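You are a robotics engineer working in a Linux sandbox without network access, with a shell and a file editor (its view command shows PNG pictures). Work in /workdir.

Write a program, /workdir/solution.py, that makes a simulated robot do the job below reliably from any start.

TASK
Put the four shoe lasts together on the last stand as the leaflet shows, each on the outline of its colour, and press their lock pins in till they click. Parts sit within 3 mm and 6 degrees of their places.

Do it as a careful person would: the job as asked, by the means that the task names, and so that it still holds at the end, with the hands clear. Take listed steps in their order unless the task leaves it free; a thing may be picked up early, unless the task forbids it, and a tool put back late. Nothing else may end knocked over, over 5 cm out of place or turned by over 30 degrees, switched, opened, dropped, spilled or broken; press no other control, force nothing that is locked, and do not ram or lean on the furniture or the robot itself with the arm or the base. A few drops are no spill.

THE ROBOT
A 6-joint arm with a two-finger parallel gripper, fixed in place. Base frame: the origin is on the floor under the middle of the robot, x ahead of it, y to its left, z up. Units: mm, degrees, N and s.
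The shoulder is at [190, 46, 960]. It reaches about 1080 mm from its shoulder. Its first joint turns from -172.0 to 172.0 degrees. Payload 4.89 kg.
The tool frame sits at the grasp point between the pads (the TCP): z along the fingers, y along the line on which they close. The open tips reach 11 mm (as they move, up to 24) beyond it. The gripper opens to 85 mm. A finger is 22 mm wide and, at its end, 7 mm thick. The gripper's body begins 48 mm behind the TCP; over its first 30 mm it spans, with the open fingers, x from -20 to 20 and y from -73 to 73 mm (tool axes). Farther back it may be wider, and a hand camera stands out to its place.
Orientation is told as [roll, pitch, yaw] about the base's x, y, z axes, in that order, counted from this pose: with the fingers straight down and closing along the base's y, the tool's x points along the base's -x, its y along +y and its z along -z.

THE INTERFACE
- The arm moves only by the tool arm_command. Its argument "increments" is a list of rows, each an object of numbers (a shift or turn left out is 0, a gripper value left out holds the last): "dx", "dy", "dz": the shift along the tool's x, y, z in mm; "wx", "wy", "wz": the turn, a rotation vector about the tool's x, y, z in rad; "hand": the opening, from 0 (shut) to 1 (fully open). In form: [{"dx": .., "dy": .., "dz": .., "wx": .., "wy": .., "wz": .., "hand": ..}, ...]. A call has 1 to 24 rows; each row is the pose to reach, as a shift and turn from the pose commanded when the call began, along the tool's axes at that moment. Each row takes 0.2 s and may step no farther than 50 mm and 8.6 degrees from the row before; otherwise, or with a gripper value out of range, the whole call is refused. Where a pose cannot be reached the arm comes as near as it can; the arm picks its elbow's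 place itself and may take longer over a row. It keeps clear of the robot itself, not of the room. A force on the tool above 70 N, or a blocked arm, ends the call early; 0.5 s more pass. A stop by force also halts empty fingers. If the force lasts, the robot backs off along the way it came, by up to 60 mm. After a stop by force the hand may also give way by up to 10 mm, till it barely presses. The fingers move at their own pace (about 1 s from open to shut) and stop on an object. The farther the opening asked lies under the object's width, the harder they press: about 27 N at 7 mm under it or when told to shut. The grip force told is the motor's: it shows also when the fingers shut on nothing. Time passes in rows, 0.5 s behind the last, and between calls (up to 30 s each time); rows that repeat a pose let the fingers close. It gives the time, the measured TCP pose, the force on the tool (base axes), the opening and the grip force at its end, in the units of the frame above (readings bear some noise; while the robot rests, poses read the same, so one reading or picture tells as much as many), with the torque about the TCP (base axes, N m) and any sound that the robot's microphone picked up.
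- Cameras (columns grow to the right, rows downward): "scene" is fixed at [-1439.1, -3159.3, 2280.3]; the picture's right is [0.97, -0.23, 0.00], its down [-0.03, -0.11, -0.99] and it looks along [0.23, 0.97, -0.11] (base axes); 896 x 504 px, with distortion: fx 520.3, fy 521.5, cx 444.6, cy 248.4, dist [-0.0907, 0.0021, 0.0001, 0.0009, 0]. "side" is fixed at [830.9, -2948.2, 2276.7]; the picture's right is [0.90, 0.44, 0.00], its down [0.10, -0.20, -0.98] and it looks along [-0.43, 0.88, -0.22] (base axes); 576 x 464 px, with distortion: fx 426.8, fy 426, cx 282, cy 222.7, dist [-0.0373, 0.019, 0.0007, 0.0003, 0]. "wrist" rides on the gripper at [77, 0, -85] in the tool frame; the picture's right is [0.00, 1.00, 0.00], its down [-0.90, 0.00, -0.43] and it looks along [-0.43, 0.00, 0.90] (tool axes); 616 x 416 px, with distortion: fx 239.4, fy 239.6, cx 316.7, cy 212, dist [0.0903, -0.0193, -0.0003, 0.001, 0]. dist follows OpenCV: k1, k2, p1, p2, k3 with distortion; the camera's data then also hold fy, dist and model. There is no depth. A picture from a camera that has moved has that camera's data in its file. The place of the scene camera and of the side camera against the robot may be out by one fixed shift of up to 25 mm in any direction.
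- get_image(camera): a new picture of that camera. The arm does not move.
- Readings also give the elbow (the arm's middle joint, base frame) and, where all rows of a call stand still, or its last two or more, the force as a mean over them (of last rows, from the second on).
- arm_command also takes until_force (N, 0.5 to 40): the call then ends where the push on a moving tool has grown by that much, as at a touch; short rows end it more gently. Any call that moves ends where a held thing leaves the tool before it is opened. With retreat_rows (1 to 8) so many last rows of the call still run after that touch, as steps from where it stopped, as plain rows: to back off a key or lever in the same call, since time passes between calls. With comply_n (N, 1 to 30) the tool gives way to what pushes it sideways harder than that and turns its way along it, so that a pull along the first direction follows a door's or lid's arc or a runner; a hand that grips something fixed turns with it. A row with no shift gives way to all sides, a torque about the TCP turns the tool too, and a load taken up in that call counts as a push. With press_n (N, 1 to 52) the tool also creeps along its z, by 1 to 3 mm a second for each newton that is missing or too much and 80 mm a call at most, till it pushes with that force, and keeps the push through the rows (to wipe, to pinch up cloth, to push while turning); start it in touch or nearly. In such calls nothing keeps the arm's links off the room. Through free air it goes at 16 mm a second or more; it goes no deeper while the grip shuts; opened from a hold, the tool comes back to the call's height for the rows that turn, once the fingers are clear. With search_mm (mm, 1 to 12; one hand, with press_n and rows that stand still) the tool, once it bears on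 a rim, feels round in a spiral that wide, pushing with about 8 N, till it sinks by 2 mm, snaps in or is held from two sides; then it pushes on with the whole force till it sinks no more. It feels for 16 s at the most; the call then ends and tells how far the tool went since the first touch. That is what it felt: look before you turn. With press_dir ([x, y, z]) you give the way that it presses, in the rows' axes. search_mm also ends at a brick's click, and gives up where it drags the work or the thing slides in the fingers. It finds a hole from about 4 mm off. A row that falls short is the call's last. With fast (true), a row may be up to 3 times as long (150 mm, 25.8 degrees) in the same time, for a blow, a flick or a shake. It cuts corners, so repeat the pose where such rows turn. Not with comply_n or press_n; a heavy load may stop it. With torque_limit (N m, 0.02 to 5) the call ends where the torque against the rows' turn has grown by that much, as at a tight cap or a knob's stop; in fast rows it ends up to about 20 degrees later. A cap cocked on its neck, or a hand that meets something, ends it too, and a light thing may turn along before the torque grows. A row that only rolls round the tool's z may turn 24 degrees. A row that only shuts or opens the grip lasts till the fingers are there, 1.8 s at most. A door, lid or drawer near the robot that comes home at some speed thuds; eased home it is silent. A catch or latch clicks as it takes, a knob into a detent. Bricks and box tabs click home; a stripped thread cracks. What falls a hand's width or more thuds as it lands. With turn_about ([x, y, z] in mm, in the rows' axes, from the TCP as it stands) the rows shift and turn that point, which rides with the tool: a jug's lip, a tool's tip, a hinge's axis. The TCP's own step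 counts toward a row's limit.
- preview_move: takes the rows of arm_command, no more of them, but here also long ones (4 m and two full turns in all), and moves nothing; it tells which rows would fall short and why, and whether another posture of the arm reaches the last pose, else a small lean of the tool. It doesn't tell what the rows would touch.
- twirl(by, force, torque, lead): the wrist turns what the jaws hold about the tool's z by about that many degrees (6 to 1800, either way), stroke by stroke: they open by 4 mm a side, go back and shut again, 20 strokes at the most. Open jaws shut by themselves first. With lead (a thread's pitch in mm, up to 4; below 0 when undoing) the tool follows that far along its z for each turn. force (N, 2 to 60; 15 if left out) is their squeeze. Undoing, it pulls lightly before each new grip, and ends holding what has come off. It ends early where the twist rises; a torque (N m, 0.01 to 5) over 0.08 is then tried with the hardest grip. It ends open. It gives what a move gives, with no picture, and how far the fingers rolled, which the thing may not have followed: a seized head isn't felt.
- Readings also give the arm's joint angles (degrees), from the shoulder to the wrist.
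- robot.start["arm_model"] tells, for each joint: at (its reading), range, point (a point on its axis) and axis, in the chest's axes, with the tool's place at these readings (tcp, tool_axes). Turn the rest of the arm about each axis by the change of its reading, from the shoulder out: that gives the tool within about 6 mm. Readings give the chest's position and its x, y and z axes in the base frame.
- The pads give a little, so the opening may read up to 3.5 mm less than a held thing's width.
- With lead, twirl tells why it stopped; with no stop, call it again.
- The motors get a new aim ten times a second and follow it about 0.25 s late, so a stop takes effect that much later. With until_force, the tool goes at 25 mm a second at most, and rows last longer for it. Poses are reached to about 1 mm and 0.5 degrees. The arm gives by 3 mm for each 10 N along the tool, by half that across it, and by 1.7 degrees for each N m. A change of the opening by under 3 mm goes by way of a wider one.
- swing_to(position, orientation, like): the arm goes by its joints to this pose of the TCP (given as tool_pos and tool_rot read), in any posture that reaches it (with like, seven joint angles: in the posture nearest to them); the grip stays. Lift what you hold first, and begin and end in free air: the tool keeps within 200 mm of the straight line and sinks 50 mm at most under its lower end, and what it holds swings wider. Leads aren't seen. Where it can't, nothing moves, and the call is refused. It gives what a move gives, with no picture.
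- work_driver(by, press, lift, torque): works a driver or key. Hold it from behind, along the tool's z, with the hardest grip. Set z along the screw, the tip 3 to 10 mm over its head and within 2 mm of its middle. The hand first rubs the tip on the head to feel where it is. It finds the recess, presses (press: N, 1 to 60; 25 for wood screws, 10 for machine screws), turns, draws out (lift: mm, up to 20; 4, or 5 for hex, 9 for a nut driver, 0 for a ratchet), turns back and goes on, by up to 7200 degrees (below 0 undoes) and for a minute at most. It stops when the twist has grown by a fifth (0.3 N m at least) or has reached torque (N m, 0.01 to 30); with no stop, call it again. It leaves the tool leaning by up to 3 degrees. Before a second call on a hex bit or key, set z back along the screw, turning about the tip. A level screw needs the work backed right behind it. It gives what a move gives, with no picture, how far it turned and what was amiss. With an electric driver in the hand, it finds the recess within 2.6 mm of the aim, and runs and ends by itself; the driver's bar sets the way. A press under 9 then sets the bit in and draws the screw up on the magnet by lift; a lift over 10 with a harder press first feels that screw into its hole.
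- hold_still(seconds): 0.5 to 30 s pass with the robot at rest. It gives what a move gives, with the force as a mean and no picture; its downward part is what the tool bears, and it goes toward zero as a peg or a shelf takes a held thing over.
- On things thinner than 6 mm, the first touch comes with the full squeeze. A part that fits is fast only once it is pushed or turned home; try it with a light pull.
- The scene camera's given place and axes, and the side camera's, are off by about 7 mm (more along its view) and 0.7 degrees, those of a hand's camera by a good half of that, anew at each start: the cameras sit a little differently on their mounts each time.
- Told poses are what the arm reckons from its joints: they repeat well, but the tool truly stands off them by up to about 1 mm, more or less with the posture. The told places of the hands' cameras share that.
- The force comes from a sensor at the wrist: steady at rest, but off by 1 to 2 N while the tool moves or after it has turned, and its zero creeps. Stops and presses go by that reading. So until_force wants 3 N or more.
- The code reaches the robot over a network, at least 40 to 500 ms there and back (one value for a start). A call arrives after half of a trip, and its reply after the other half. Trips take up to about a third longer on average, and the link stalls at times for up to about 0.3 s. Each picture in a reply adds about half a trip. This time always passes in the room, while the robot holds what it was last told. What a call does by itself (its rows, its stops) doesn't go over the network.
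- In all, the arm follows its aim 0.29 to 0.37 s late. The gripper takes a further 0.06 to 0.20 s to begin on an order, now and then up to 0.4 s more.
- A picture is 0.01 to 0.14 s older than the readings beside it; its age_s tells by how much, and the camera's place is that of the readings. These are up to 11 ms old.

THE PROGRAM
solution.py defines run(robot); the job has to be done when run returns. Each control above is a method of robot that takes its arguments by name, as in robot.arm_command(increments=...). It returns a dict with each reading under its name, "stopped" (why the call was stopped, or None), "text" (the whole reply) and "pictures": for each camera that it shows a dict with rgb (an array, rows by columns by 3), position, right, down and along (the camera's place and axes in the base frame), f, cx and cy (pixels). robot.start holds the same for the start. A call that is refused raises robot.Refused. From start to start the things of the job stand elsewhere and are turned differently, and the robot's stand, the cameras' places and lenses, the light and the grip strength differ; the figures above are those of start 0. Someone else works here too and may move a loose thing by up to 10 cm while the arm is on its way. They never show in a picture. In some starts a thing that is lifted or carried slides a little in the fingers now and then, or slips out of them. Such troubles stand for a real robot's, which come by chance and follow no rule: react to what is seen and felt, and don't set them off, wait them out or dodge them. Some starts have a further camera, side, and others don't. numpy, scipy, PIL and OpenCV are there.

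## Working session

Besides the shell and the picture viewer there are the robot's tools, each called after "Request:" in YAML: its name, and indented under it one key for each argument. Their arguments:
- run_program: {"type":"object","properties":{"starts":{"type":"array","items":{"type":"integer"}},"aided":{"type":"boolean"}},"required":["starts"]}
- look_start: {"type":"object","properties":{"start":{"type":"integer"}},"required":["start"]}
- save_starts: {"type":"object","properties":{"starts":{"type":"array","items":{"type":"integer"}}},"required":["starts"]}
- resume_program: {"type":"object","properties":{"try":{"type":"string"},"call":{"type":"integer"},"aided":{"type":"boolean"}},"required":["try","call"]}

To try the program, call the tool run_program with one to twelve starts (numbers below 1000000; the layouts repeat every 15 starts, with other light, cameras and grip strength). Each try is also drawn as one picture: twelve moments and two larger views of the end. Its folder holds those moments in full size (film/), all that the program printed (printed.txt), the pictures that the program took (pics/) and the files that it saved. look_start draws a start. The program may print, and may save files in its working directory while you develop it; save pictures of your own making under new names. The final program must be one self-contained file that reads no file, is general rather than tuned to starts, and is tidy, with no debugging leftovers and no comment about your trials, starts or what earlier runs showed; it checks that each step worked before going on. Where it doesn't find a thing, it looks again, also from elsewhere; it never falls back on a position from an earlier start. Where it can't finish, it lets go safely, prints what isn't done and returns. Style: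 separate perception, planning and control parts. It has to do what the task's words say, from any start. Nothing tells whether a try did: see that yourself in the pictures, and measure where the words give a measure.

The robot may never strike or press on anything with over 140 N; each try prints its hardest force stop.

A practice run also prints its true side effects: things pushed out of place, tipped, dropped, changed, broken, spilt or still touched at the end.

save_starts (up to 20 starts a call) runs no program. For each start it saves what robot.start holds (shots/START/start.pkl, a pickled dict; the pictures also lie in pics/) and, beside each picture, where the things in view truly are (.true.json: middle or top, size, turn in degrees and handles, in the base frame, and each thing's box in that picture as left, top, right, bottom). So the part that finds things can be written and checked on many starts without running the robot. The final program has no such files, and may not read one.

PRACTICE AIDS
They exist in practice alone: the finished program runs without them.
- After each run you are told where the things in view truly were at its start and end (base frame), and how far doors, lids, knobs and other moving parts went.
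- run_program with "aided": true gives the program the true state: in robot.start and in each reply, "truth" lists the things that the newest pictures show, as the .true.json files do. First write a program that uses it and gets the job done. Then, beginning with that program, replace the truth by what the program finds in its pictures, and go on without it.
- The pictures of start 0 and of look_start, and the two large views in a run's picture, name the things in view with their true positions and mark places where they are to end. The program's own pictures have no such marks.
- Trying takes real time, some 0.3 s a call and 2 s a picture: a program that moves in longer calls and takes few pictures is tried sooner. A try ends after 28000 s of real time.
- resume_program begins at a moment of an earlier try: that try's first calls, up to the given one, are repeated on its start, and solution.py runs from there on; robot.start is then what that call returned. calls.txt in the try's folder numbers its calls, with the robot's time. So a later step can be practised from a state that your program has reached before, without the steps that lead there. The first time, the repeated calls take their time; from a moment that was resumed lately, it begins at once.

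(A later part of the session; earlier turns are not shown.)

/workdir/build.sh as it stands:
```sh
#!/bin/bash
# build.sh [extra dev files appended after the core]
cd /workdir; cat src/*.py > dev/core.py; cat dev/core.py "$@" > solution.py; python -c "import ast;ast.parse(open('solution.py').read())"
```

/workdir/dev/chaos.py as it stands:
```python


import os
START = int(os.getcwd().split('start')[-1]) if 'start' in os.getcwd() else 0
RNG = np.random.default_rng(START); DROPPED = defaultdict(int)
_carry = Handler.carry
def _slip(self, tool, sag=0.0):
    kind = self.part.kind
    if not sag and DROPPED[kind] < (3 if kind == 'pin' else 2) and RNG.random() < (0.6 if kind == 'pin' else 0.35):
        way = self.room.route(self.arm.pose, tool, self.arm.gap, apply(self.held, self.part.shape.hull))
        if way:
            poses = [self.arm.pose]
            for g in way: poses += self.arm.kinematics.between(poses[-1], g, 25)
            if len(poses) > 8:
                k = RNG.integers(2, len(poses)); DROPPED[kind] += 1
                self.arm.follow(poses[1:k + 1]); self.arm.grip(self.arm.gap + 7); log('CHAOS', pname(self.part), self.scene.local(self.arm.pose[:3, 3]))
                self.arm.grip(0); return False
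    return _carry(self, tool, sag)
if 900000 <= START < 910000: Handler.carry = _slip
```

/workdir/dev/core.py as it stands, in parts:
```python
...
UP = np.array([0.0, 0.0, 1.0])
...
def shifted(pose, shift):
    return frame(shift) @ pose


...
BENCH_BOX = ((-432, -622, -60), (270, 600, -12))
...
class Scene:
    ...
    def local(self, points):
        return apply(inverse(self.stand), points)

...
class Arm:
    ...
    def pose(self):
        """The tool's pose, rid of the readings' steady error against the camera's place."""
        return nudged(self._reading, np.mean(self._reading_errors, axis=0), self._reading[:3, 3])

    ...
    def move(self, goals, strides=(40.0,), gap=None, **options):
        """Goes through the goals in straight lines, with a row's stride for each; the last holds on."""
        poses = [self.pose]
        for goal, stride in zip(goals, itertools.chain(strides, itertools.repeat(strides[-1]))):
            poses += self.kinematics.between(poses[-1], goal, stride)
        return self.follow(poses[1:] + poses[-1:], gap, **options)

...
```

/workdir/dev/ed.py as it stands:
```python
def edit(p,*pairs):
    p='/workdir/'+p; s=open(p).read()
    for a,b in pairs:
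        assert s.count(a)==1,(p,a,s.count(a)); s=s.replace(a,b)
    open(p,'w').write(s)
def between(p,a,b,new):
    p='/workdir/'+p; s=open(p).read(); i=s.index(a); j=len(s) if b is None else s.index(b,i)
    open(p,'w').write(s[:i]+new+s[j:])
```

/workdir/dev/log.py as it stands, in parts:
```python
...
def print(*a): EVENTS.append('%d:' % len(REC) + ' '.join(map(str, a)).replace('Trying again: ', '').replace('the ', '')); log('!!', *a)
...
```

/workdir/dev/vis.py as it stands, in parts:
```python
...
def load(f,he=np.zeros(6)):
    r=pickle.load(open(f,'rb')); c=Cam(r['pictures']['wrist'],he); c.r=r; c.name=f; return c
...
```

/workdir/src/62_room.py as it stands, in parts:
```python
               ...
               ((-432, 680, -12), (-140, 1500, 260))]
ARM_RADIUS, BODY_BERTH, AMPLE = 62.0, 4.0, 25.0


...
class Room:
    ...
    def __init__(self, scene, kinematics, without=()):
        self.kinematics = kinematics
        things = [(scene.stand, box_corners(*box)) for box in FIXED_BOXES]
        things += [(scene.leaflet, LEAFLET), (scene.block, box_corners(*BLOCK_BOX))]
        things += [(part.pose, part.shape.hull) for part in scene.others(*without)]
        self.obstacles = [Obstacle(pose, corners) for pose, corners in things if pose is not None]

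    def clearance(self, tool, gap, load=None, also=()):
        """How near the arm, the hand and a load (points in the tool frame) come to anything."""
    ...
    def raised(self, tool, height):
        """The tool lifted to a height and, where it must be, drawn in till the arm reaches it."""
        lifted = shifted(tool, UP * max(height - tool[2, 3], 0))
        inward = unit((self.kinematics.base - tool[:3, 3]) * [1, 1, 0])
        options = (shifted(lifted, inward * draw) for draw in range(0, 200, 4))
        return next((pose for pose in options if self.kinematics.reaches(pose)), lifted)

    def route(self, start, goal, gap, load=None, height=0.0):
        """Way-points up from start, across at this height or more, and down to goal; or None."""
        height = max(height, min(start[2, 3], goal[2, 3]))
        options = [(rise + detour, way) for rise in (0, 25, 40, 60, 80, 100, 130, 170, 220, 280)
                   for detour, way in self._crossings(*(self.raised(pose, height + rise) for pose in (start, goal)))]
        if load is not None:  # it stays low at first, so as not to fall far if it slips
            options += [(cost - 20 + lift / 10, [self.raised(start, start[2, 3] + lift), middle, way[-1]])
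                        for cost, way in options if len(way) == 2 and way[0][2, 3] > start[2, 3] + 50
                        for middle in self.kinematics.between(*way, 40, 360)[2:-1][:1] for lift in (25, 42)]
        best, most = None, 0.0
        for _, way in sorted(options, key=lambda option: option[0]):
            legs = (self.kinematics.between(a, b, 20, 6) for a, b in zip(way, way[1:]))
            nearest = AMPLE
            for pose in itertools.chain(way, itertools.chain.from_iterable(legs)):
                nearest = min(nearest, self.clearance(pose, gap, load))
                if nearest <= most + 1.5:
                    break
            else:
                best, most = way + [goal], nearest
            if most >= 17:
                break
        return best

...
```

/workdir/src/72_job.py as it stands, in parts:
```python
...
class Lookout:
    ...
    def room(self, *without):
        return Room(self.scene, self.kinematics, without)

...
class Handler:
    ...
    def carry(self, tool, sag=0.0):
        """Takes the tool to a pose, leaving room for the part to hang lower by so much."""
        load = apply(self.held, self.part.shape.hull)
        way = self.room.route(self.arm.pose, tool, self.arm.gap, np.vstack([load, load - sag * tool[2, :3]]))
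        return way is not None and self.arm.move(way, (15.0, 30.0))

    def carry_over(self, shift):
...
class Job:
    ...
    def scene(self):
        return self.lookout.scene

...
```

```bash
cd /workdir; cat > dev/mont.py <<'E'
import json,glob,os,sys,cv2,numpy as np
run=sorted(glob.glob(f'/workdir/runs/*start{sys.argv[1]}'))[-1]
fs=sorted(glob.glob(run+'/pics/*_wrist.json'),key=lambda f:int(os.path.basename(f).split('_')[0]))
gi=[c for c in (l.split() for l in open(run+'/calls.txt')) if c[-1]=='get_image']; fs=fs[-len(gi):]
if sys.argv[2]=='list':
    for k in range(int(sys.argv[3]),min(int(sys.argv[4]),len(gi))):
        d=json.load(open(fs[k])); print(k,'c'+gi[k][0],'t%d'%float(gi[k][1]),*[round(x) for x in d['position']],end=' | ')
else:
    ims=[]
    for k in map(int,sys.argv[2:]):
        im=cv2.imread(fs[k][:-4]+'png'); cv2.putText(im,str(k),(5,25),0,0.9,(0,0,255),2); ims.append(im)
    n=2 if len(ims)<=4 else 3
    while len(ims)%n: ims.append(0*ims[0])
    m=np.vstack([np.hstack(ims[i:i+n]) for i in range(0,len(ims),n)])
    cv2.imwrite('/workdir/m.png',m if n==2 else cv2.resize(m,None,fx=.8,fy=.8,interpolation=cv2.INTER_AREA))
E
python dev/mont.py 302 list 88 112
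```

```text
88 c305 t585 605 -178 949 | 89 c309 t591 666 -178 922 | 90 c313 t598 667 -179 961 | 91 c315 t603 688 -549 934 | 92 c321 t613 689 -549 850 | 93 c323 t618 757 -265 949 | 94 c327 t624 819 -266 923 | 95 c331 t631 820 -266 961 | 96 c333 t634 802 -127 1048 | 97 c335 t637 628 -67 1020 | 98 c338 t646 691 -265 1014 | 99 c340 t652 450 -130 958 | 100 c353 t677 713 -140 1010 | 101 c360 t692 721 93 955 | 102 c373 t717 704 -2 1012 | 103 c380 t732 484 -388 957 | 104 c389 t753 774 -318 970 | 105 c391 t758 619 -320 997 | 106 c394 t765 695 -474 970 | 107 c396 t777 605 -289 985 | 108 c398 t780 448 -233 949 | 109 c401 t788 603 -116 957 | 110 c403 t802 752 -259 998 | 111 c405 t805 605 -209 930 | 
```

```bash
cd /workdir; python dev/mont.py 302 103 104 106 108 110 111 112 113 114; sed -n 378,392p runs/026_start302/calls.txt | tr '\n' '|'; sed -n 453,468p runs/026_start302/calls.txt | tr '\n' '|'
```

```text
378 726.6 s arm_command|379 732.3 s arm_command|380 732.4 s get_image|381 734.1 s arm_command|382 736.6 s arm_command|383 739.1 s arm_command|384 740.7 s arm_command|385 742.2 s arm_command|386 744.8 s arm_command|387 746.5 s arm_command|388 753.1 s arm_command|389 753.1 s get_image|390 758.3 s arm_command|391 758.4 s get_image|392 764.0 s arm_command|453 952.4 s get_image|454 967.3 s arm_command|455 967.4 s get_image|456 969.0 s arm_command|457 971.5 s arm_command|458 974.0 s arm_command|459 975.7 s arm_command|460 977.0 s arm_command|461 979.4 s arm_command|462 981.1 s arm_command|463 987.7 s arm_command|464 987.8 s get_image|465 993.4 s arm_command|466 994.5 s arm_command|467 994.6 s get_image|468 999.8 s arm_command|
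```

View /workdir/m.png

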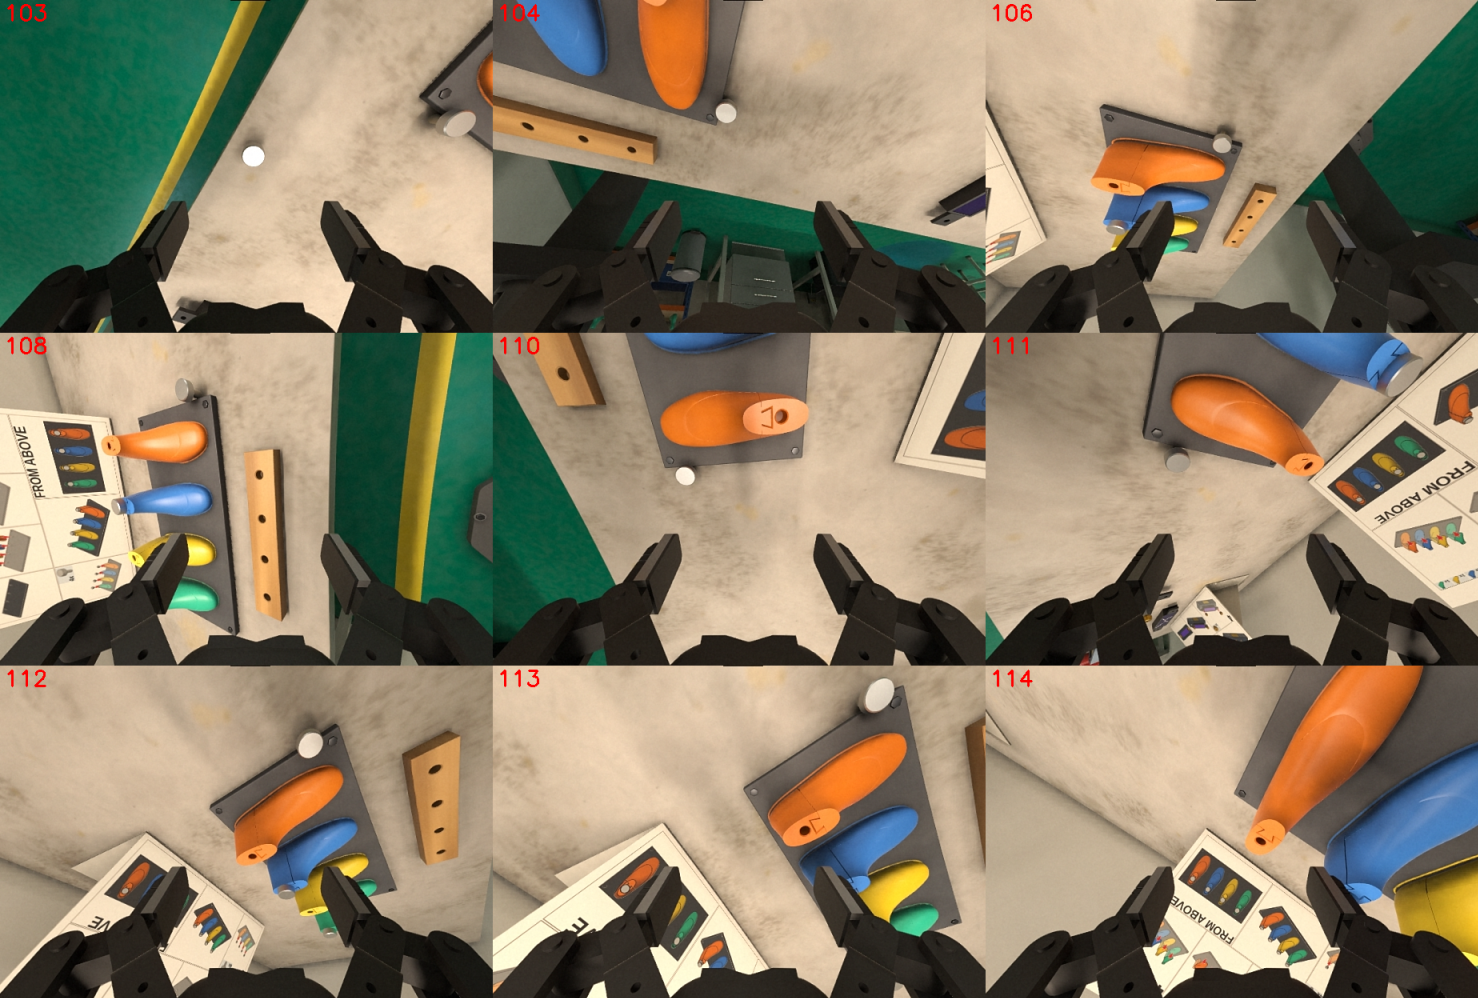

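```bash
cd /workdir; cat > dev/rolls.py <<'E'
import glob,re,numpy as np
def vec(s): return np.array([float(x) for x in re.findall(r'-?[\d.]+',re.search(r'\[.*?\]',s)[0])])
for f in sorted(glob.glob('/workdir/runs/*/log.txt')):
    L=open(f).read().splitlines(); cur=None; drop=None
    for i,l in enumerate(L):
        w=l.split()
        if l.startswith('MOVE'):
            cur=w[2]
            if drop is not None and cur=='_p' and int(re.search(r'tilt (\d+)',l)[1])>20:
                p=vec(l); print(f.split('/')[-2].replace('_start',':'),drop[1],drop[0].round().astype(int),'->',p[:2].round().astype(int),'d%d'%np.linalg.norm((p-drop[0])[:2]),'t'+re.search(r'tilt (\d+)',l)[1]); drop=None
        elif cur=='_p' and (l.startswith('CHAOS') or ('carry' in l and ('left' in l or 'held' in l or 'lost' in l))):
            if drop is not None: print(f.split('/')[-2].replace('_start',':'),drop[1],drop[0].round().astype(int),'-> ?')
            drop=(vec(l),'C' if l.startswith('CHAOS') else 'N')
    if drop is not None: print(f.split('/')[-2].replace('_start',':'),drop[1],drop[0].round().astype(int),'-> LOST?')
E
python dev/rolls.py
```

```text
012:900007 N [-58 263 114] -> LOST?
015:121 N [ 29 119 133] -> [144  73] d123 t66
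016:900017 C [ 93 192  59] -> ?
016:900017 C [242 318  74] -> ?
016:900017 C [241 318  95] -> LOST?
016:900018 C [178  34 119] -> ?
016:900018 C [  5 137 134] -> ?
016:900018 C [ 80  38 133] -> [164 -85] d149 t66
016:900022 C [ 77  21 134] -> ?
016:900022 C [  0 149 129] -> ?
016:900022 C [-67 261  74] -> [ 62 267] d128 t66
016:900022 N [ 66 278 144] -> [115  51] d231 t88
016:900026 C [-17  44 134] -> ?
016:900026 C [ 79 216  84] -> ?
016:900026 C [ 129 -230  121] -> [107 232] d462 t67
017:900031 C [189 216  76] -> ?
017:900031 C [  20 -113  129] -> [ 140 -137] d121 t69
017:900031 N [ 143 -154   37] -> ?
017:900031 C [ 143 -154   37] -> [ 140 -130] d23 t69
017:900040 C [ -32 -171  134] -> ?
017:900040 C [ 56 142 134] -> ?
017:900040 C [115 277 100] -> [175 292] d61 t180
018:132 N [-20 133 134] -> ?
018:132 N [ 15 128 133] -> [109 270] d170 t69
018:134 N [-64 114 134] -> [-131  189] d100 t69
018:900022 C [-106  -76  134] -> ?
018:900022 C [ 85 241 111] -> ?
018:900022 C [-16  43 134] -> [-138  146] d159 t69
018:900022 N [161 299  16] -> [157 254] d45 t69
018:900038 C [ -17 -131  134] -> ?
018:900038 C [  4 180 115] -> ?
018:900038 N [164 110 106] -> ?
018:900038 C [165 110 105] -> [ 19 236] d192 t180
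022:910004 C [ -4   8 134] -> ?
022:910004 C [  8  90 134] -> [49 -1] d99 t180
022:910004 N [  98 -124   87] -> ?
022:910004 C [  98 -125   87] -> [  38 -327] d210 t90
022:910004 N [  14 -328   26] -> [  38 -337] d26 t69
022:910004 N [  -4 -214  147] -> [-13  84] d297 t69
022:910004 N [133 229  94] -> [195 265] d72 t180
023:133 C [ -4   4 134] -> ?
023:133 C [ 19 -12 133] -> [17 -9] d2 t180
023:133 C [ -8  81 129] -> [82  3] d118 t90
023:133 C [ 21 -87 134] -> [ -8 -88] d28 t69
024:910004 N [ 121 -144   88] -> ?
024:910004 C [ 124 -146   86] -> ?
024:910004 C [ 13  93 133] -> ?
024:910004 C [-17  99 134] -> [-120  -54] d185 t69
024:910004 C [  0 -84 131] -> [-109  -60] d111 t69
025:920001 N [-48 -51 132] -> [-106 -123] d92 t180
```

```bash
cd /workdir; cat src/60_kin.py src/64_grasps.py
```

```text
# ======================================================================================
# Planning: the arm's reach
# ======================================================================================

class Kinematics:
    """Closed-form joint angles of the arm in its elbow-up posture."""

    def __init__(self, start):
        model = start["arm_model"]
        point, axis = np.array(model["point"]), np.array(model["axis"])
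        self.base = np.array(start["chest position"]) + point[0]
        self.upper_arm = length(np.cross(point[3] - point[1], axis[1]))
        self.forearm = length(np.cross(point[4] - point[3], axis[1]))
        self.side_offset = (point[5] - point[0]) @ axis[1]
        self.wrist_link = abs((point[6] - point[5]) @ axis[5])
        self.hand_length = (np.array(model["tcp"]) - point[5]) @ axis[6]
        self.roll_limit = model["range"][6][1] - 3.0

    def solve(self, tool):
        """The last joint's angle and points along the wrist and forearm, or None if out of reach."""
        x_axis, y_axis, z_axis = tool[:3, :3].T
        wrist = tool[:3, 3] - self.hand_length * z_axis - self.base
        if length(wrist[:2]) < 270:
            return None
        first = heading(wrist) - np.degrees(np.arcsin(self.side_offset / length(wrist[:2])))
        ahead, left, _ = rotation(z=first).T
        link = unit(np.cross(z_axis, left))
        joint = wrist - self.wrist_link * link - self.side_offset * left
        a, b, span = self.upper_arm, self.forearm, length(joint)
        bend = np.degrees(np.arccos(np.clip((span ** 2 - a * a - b * b) / (2 * a * b), -1, 1)))
        if not 18 < bend < 152 or abs(z_axis @ left) > 0.93 or joint @ ahead < 150:
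            return None
        raised = np.arctan2(joint[2], joint @ ahead) + np.arccos((span ** 2 + a * a - b * b) / (2 * a * span))
        elbow = a * (np.cos(raised) * ahead + np.sin(raised) * UP)
        roll = np.degrees(np.arctan2(y_axis @ link, -x_axis @ link))
        spots = [wrist, wrist - self.wrist_link * link, joint + 60 * left, joint,
                 0.75 * joint + 0.25 * elbow]
        return roll, np.array(spots) + self.base

    def reaches(self, tool, spare=0.0):
        solution = self.solve(tool)
        return solution is not None and abs(solution[0]) <= self.roll_limit - spare

    def bearing(self, position):
        """The heading of a place from the first joint's axis."""
        return heading(position - self.base)

    def neutral_yaw(self, position):
        """The yaw of a downward tool at which the last joint stands in its middle."""
        distance = max(length((position - self.base)[:2]), 2 * self.side_offset)
        return self.bearing(position) - np.degrees(np.arcsin(self.side_offset / distance))

    def coordinates(self, tool):
        """Position, lean and yaw; the yaw is unwrapped so that it tells the last joint's side."""
        lean = least_turn(-UP, tool[:3, 2])
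        yaw = heading(-rotation(*lean).T @ tool[:3, 0])
        solution = self.solve(tool)
        near = self.neutral_yaw(tool[:3, 3]) - (solution[0] if solution else 0.0)
        return np.r_[tool[:3, 3], lean[:2], near + wrapped(yaw - near)]

    def between(self, start, goal, stride=40.0, turn=7.5):
        """Poses from just after start to goal that never roll the last joint past its stops."""
        a, b = self.coordinates(start), self.coordinates(goal)
        angle = length((b - a)[3:5]) + abs((b - a)[5])
        count = max(1, int(np.ceil(max(length((b - a)[:3]) / stride, angle / turn) - 1e-6)))
        return [frame(c[:3], rotation(c[3], c[4]) @ tool_axes(c[5]))
                for c in np.linspace(a, b, count + 1)[1:]]


def looking_at(target, axes, distance, slant=12.0):
    """The tool pose whose camera sees a target at this distance, slanted to the tool's z."""
    ray = rotation(y=-slant) @ UP
    return frame(target - axes @ (CAMERA_ON_TOOL[:3, 3] + distance * ray), axes)


# ======================================================================================
# Planning: grasps and moves
# ======================================================================================

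@dataclass
class Hold:
    """Where the pads meet a part: the line on which they close and a point on that line."""
    axis: tuple
    point: tuple
    depth: float  # how far the finger tips reach beyond the point, at most
    cost: float
    firm: bool = True  # whether the part can be fitted from this hold
    most_lean: float = 180.0  # of the fingers against the part's own downward direction


def level_axis(turn):
    return rotation(z=turn)[:, 0]


HOLDS = {
    "heel": [Hold(level_axis(0), (-20, 0, 42), 11, 0), Hold(level_axis(0), (-20, 0, 54), 9, 1),
             Hold(level_axis(90), (-9, 0, 40), 12, 3), Hold(level_axis(90), (-9, 0, 54), 9, 4),
             Hold(UP, (-18, 0, 34), 10, 6, False)],
    "forepart": [Hold(level_axis(90), (x, 0, 9), 14, abs(x - 46) / 6) for x in (46, 36, 56)]
    + [Hold(UP, (46, 0, 11), 10, 6, False)],
    "instep": [Hold(level_axis(90), (19, 0, 7), 14, 0), Hold(level_axis(90), (13, 0, 9), 14, 1),
               Hold(level_axis(90), (29, 0, 6), 14, 2), Hold(level_axis(90), (6, 0, 24), 10, 4, False),
               Hold(UP, (4, 0, 23), 10, 5, False)]
    + [Hold(level_axis(turn), (3, 0, 41), 5, 5, False, 40) for turn in (-54, -27, 0, 27, 54)],
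    "pin": [Hold(level_axis(turn), PIN_HEAD, 4, 0) for turn in range(0, 180, 15)]
    + [Hold(level_axis(turn), (0, 0, 7), 3, 4, False) for turn in range(0, 180, 15)]}
SOLE = {"heel": 0.0, "forepart": 0.0, "instep": 0.0, "pin": 13.0}  # the fingers stay above this
MOST_TAPER = {"heel": 1.25, "forepart": 1.25, "instep": 1.25, "pin": 0.4}  # or it is squeezed out
TIP_CLEARANCE, PAD_HALF_WIDTH = 2.0, 11.0
LEANS = (0, 10, -10, 20, -20, 30, -30, 38, -38, 46, -46, 54, -54)


@dataclass
class Grasp:
    pose: np.ndarray  # the tool's, in the part's frame
    width: float
    cost: float
    firm: bool

    @property
    def lean(self):
        return angle_between(self.pose[:3, 2], -UP)


@dataclass
class Move:
    """A part to be brought to a pose: fitted into a last, squared in it, parked or raked on the bench."""
    action: str
    part: Part
    grasp: Grasp
    gap: float
    goal: np.ndarray
    cost: float


def pinched(shape, pad, inset=0.0):
    """From where to where a shape lies between the pads; pad is the pose of their tips."""
    x, y, z = apply(inverse(pad), shape.skin).T
    between = y[(np.abs(x) <= PAD_HALF_WIDTH - inset) & (z <= -inset) & (z >= -37)]
    return (between.min(), between.max()) if len(between) else (0.0, 0.0)


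def grasps_of(part, hold, floors):
    """The grasps of one hold: at each lean, and as deep as each floor under the tips allows."""
    axes, scale = part.pose[:3, :3], SCALE.get(part.colour, 1.0)
    point, up = np.array(hold.point) * [scale, scale, 1], axes[2]
    slope = abs(90 - angle_between(hold.axis, up))
    for lean in LEANS if slope < 38 else ():
        along = rotation(*np.multiply(hold.axis, lean)) @ unit(np.cross(hold.axis, np.cross(hold.axis, up)))
        across = np.cross(hold.axis, along)
        if angle_between(along, -UP) > hold.most_lean:
            continue

        def deepest(normal, height):
            spare = height - TIP_CLEARANCE - PAD_HALF_WIDTH * abs(across @ normal)
            return min(spare / max(-along @ normal, 1e-3), hold.depth)

        sag = np.sin(np.radians(slope)) * (np.ptp(part.shape.hull @ hold.axis) / 2 + 12)
        depths = [deepest(up, apply(part.pose, point)[2] - floor - sag) for floor in floors]
        depths.append(min(depths[0], deepest(UP, point[2] - SOLE[part.kind])))
        if up[2] < -0.5:  # upside down, it may have to be laid on its side first
            depths.append(min(depths[0], 2))
        for depth in np.unique(np.round(depths, 1)):
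            pad = frame(point + depth * along, np.c_[across, hold.axis, along])
            low, high = pinched(part.shape, pad)
            taper = (high - low - np.ptp(pinched(part.shape, pad, 3.0))) / 3
            if 7 < high - low < FULL_GAP - 8 and taper < MOST_TAPER[part.kind]:
                tool = pad @ frame((0, (low + high) / 2, -finger_reach(high - low)))
                cost = hold.cost + 2 * taper ** 2 + abs(lean) / 10 + slope / 6
                cost += (max(depths) - depth) / 6 + 3 * max(3 - depth, 0)
                for turn in (0, 180):
                    yield Grasp(tool @ frame(axes=rotation(z=turn)), high - low, cost, hold.firm)


class Planner:
    """Chooses how to get a part nearer to its place."""

    def __init__(self, scene, kinematics, spoiled_grasps):
        self.scene, self.kinematics, self.spoiled_grasps = scene, kinematics, spoiled_grasps

    def next_move(self, kind):
        """The best move for any loose part of a kind: fitting it if that can be done; or None."""
        empty = [colour for colour in COLOURS if self.scene.occupant(kind, colour) is None]

        def place_for(part):
            places = [self.scene.place(kind, colour) for colour in empty if part.colour in (colour, None)]
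            return min(places, key=lambda place: length(place[:3, 3] - part.centre))

        jobs = [(part, place_for(part)) for part in self.scene.parts if part.kind == kind and not part.placed]
        awkward = [part for part, _ in jobs if not self._is_handy(part)]
        for moves in ((self.fitting(*job) for job in jobs),
                      (self.parking(other) for job in jobs for other in self._in_the_way(*job)),
                      (self.parking(part) for part in awkward),
                      (self.raking(part) for part in awkward if self._stretch(part.centre) > 100),
                      (self.clearing(*job) for job in jobs),
                      (self.raking(part) for part in awkward),
                      (self.parking(part) for part, _ in jobs)):
            best = min(filter(None, moves), key=lambda move: move.cost, default=None)
            if best is not None:
                return best
        return None

    def _in_the_way(self, part, place):
        """The loose parts that lie where this one has to go."""
        way = Obstacle(shifted(place, (ENTRY[part.kind] + 30) * UP), part.shape.hull)
        return [other for other in self.scene.others(part)
                if not other.placed and way.distances(other.points).min() < 3]

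    def _is_handy(self, part):
        """Whether a part stands upright, within easy reach and with room all round it."""
        spot = self._foot(part)
        return tilt_of(part.pose) < 3 and self._stretch(spot) < 90 and self._space_at(spot[None], part)[0] > 70

    def _foot(self, part):
        return np.r_[part.centre[:2], self.scene.ground(part.centre)]

    def _worth(self, spots, part):
        """How good places are for a part: free all round, within easy reach and far from the edge."""
        worth = np.minimum(self._space_at(spots, part), 110) - self._stretch(spots) / 3
        return worth - np.maximum(self.scene.local(spots)[:, 0] - BENCH_BOX[1][0] + 100, 0)

    def _stretch(self, spots):
        """How far places lie outside the ring in which the hand can take any bearing."""
        distance = length((spots - self.kinematics.base)[..., :2])
        return np.maximum(np.maximum(distance - 760, 2 * (525 - distance)), 0)

    def _space_at(self, spots, part):
        obstacles = Room(self.scene, self.kinematics, [part]).obstacles
        return np.min([thing.distances(spots) for thing in obstacles if thing.high[2] > spots[0, 2] + 5], 0)

    def _roll_cost(self, tool):
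        solution = self.kinematics.solve(tool)
        return np.inf if solution is None else (solution[0] / 200) ** 2

    def _grasps(self, part):
        """The grasps that the arm reaches, best first; those like spoiled ones count as worse."""
        floors = self.scene.floors(part.centre, 55)
        if part.points[:, 2].min() > floors[-1] + 3:
            floors.append(part.points[:, 2].min())
        grasps = [grasp for hold in HOLDS[part.kind] for grasp in grasps_of(part, hold, floors)]
        for grasp in grasps:
            grasp.cost += self._roll_cost(part.pose @ grasp.pose)
            grasp.cost += sum(1.0 for other in self.spoiled_grasps[part.name]
                              if np.allclose(other.pose[:3, :3], grasp.pose[:3, :3], atol=0.3))
        return sorted((grasp for grasp in grasps if grasp.cost < np.inf), key=lambda grasp: grasp.cost)

    def _best(self, action, part, goals_for):
        """The cheapest move over all grasps, where goals_for(grasp) lists poses with their costs."""
        room, best = Room(self.scene, self.kinematics, [part]), None
        for grasp in self._grasps(part):
            if best is not None and grasp.cost >= best.cost - 0.3:
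                break
            goals = goals_for(grasp)
            pick = room.opening(part, grasp) if goals else None
            for goal, extra in goals if pick else ():
                cost = grasp.cost + pick[1] + extra + self._roll_cost(goal @ grasp.pose)
                if cost < (best.cost if best else np.inf):
                    release = room.opening(part.at(goal), grasp)
                    if release and (best is None or cost + release[1] < best.cost):
                        best = Move(action, part, grasp, pick[0], goal, cost + release[1])
        return best

    def fitting(self, part, place):
        """The best move straight into the part's place, or None. A pin is let go a little above it."""
        ways = list(itertools.product((4, 10), range(0, 360, 45))) if part.kind == "pin" else [(0, 0)]

        def goals_for(grasp):
            if not grasp.firm or grasp.lean > (50 if part.kind == "pin" else 35):
                return []
            return [(place @ frame(lift * UP, rotation(z=turn)), (grasp.lean / 20) ** 2 + lift / 5)
                    for lift, turn in ways]

        return None if self._in_the_way(part, place) else self._best("fit", part, goals_for)

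    def free_spots(self, part):
        """Places on the bench within easy reach that have room all round, the handiest first."""
        lattice = lattice_over(self.scene.stand, BENCH_BOX, 0, 16.0).reshape(-1, 3)
        spots = lattice[within(self.scene.local(lattice), BENCH_BOX, -75) & (self._stretch(lattice) < 90)]
        way = length(spots - part.centre)
        worth = self._worth(spots, part) - way / 25 - np.maximum(100 - way, 0) * (tilt_of(part.pose) < 3)
        chosen = []
        for _ in range(4):
            chosen.append((spots[worth.argmax()], (110 - worth.max()) / 10))
            worth[length(spots - chosen[-1][0]) < 60] = -1e3
        return chosen

    def refuge(self, part, tool):
        """For a tool round a part, a like pose over a free spot; a pin goes back where it is."""
        room = Room(self.scene, self.kinematics, [part])
        foot = np.r_[part.centre[:2], part.points[:, 2].min()]
        spots = [] if part.kind == "pin" else self.free_spots(part)
        poses = (nudged(tool, np.r_[spot - foot, 0, 0, turn], foot)
                 for spot, _ in spots for turn in (0, 45, -45, 90, -90))
        return next((pose for pose in poses
                     if all(room.clearance(shifted(pose, rise * UP), FULL_GAP) > 8 for rise in (8, 70))), tool)

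    def parking(self, part):
        """The best move to a free spot on which the part stands, or lies nearer to standing."""
        spots = self.free_spots(part)

        def goals_for(grasp):
            goals = []
            for up, cost in rests_for(part, grasp):
                level = rotation(*least_turn(part.pose[:3, :3] @ up, UP)) @ part.pose[:3, :3]
                for turn in range(-180, 180, 45):
                    axes = rotation(z=turn + heading(self.scene.stand[:3, 1]) - heading(level[:, 1])) @ level
                    for spot, far in spots:
                        # A lying part is easiest to raise when its top points at the robot.
                        averted = 1 + axes[:, 2] @ level_axis(self.kinematics.bearing(spot))
                        goals.append((resting(part.kind, part.colour, axes, spot, spot[2]).pose,
                                      cost + far + (turn / 100) ** 2 + 8 * averted * length(up[:2])))
            return sorted(goals, key=lambda goal: goal[1])

        return self._best("park", part, goals_for)

    def raking(self, part):
        """A push with the finger tips that brings a part nearer to the robot or into the open, or None."""
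        room, moves = Room(self.scene, self.kinematics, [part]), []
        for course in heading(self.scene.stand[:3, 0]) + np.arange(0, 360, 15):
            strokes = np.arange(0, 170, 10)[:, None] * level_axis(course)
            gains = self._worth(self._foot(part) + strokes, part) - length(strokes) / 8
            starts = self._rake_starts(room, part, course) if gains[3:].max() > gains[0] + 4 else ()
            for start, gap in itertools.islice(starts, 8):
                core = apply(inverse(start), (part.points + part.centre) / 2)
                free = itertools.takewhile(lambda way: room.clearance(shifted(start, way), gap, core) > 2, strokes)
                grasp = Grasp(inverse(part.pose) @ start, gap, 0.0, False)
                moves += [Move("rake", part, grasp, gap, shifted(part.pose, stroke), -gap - gain)
                          for stroke, gain in list(zip(free, gains))[3:-2] if gain > gains[0] + 4]
        return min(moves, key=lambda move: move.cost, default=None)

    def _rake_starts(self, room, part, course):
        """Free poses and finger gaps from which a part can be pushed along a course, the plainest first."""
        itself, outward = Obstacle(part.pose, part.shape.hull), self.kinematics.bearing(part.centre)
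        leans = [(0, 0), (15, 0), (25, 0), (33, 0), (40, 0), (25, 70), (25, -70), (40, 45), (40, -45)]
        stances = [(0, 90), (0, -90), (0, 0)] if part.kind == "pin" else [(24, 0), (0, 0), (0, 90), (0, -90)]
        for (gap, turn), (lean, side) in itertools.product(stances, leans):
            axes = tool_axes(outward + wrapped(2 * (course - outward)) / 2 + turn, lean, outward + side)
            hand = hand_points(gap)[0] @ axes.T
            over = self._foot(part) - np.r_[axes[:2, 2] * finger_reach(gap), hand[:, 2].min() - 5]
            behind = next(spot for spot in (over - way * level_axis(course) for way in itertools.count(15, 3))
                          if itself.distances(hand + spot).min() > 4)
            tools = (frame(behind + aside * level_axis(course + 90), axes)
                     for aside in ((0, 3, -3, 6, -6, 9, -9) if turn else (0,)))
            free = (tool for tool in tools if room.clearance(tool, gap, also=[itself]) > 2.5)
            yield from ((tool, gap) for tool in itertools.islice(free, 2))

    def squaring(self, part):
        """A squeeze that sets a fitted part straight in the play of its joint, or None."""
        return self._best("square", part, lambda grasp: [(part.pose, grasp.lean / 5)] if grasp.firm else [])

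    def clearing(self, part, place):
        """A move that takes another part out of this one's way, or None."""
        spots = [part.centre, part.at(place).centre]

        def distance(other):
            return min(length(other.points - spot).min() for spot in spots)

        near = [other for other in self.scene.others(part) if not other.placed and distance(other) < 110]
        return next(filter(None, map(self.parking, sorted(near, key=distance))), None)


def rests_for(part, grasp):
    """Directions in a held part that may point up when it is set down, each with its cost.

    Best is upright; then a rest from which that is easier to reach; then a tilt from which
    it topples upright; last, the way in which it lies now.
    """
    def awkwardness(up):
        firm = any(hold.firm and abs(up @ hold.axis) < 0.35 for hold in HOLDS[part.kind])
        return angle_between(up, UP) + (0 if firm else 30)

    back, present = -grasp.pose[:3, 2], part.pose[2, :3]
    if grasp.lean <= max(LEANS):
        return [(UP, (grasp.lean / 22) ** 2)]
    rests = [(up, 8 + awkwardness(up) / 15 + (angle_between(up, back) / 22) ** 2)
             for up in part.shape.fallen_ways
             if angle_between(up, back) <= max(LEANS) and awkwardness(up) < awkwardness(present) - 20]
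    nearest_upright = rotation(*(max(LEANS) * unit(np.cross(back, UP)))) @ back
    if not rests and angle_between(part.shape.settled(nearest_upright), UP) < 10:
        rests = [(nearest_upright, 20 + angle_between(nearest_upright, UP) / 3)]
    return rests + [(present, 100)]
```

```bash
cd /workdir; export OMP_NUM_THREADS=1; python - <<'E'
exec(open('dev/ed.py').read())
edit('src/62_room.py',("""ARM_RADIUS, BODY_BERTH, AMPLE = 62.0, 4.0, 25.0
""","""ARM_RADIUS, BODY_BERTH, EDGE_BERTH = 62.0, 4.0, 180.0
ENOUGH, AMPLE = 17.0, 25.0  # clearances on the way
"""),
("""        self.kinematics = kinematics
        things = [(scene.stand""","""        self.scene, self.kinematics = scene, kinematics
        things = [(scene.stand"""),
("if most >= 17:","if most >= ENOUGH:"),
("""    def route(self, start""",'''    def off_the_edge(self, start, goal, gap, load):
        """Way-points that keep a load low on its way up to a goal, while it could fall off the bench."""
        def fit_to_pass(pose):
            near_edge = self.scene.local(pose[:3, 3])[0] > BENCH_BOX[1][0] - EDGE_BERTH
            return near_edge and self.clearance(pose, gap, load) >= ENOUGH

        way = []
        for lift in (22, 42) if goal[2, 3] > start[2, 3] + 50 else ():
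            low = self.raised(start, start[2, 3] + lift)
            level = self.kinematics.between(low, shifted(goal, (low - goal)[2, 3] * UP), 20, 6)
            way = max(way, list(itertools.takewhile(fit_to_pass, [low] + level)), key=len)
        return [way[0], way[-1]] if len(way) > 1 else []

    def route(self, start'''))
edit('src/72_job.py',("""        way = self.room.route(self.arm.pose, tool, self.arm.gap, np.vstack([load, load - sag * tool[2, :3]]))
        return way is not None and self.arm.move(way, (15.0, 30.0))
""","""        load = np.vstack([load, load - sag * tool[2, :3]])
        inward = self.room.off_the_edge(self.arm.pose, tool, self.arm.gap, load)
        way = self.room.route(inward[-1] if inward else self.arm.pose, tool, self.arm.gap, load)
        return way is not None and self.arm.move(inward + way, (15.0, 30.0))
"""))
E
./build.sh dev/log.py dev/chaos.py
```

```text
(no output)
```

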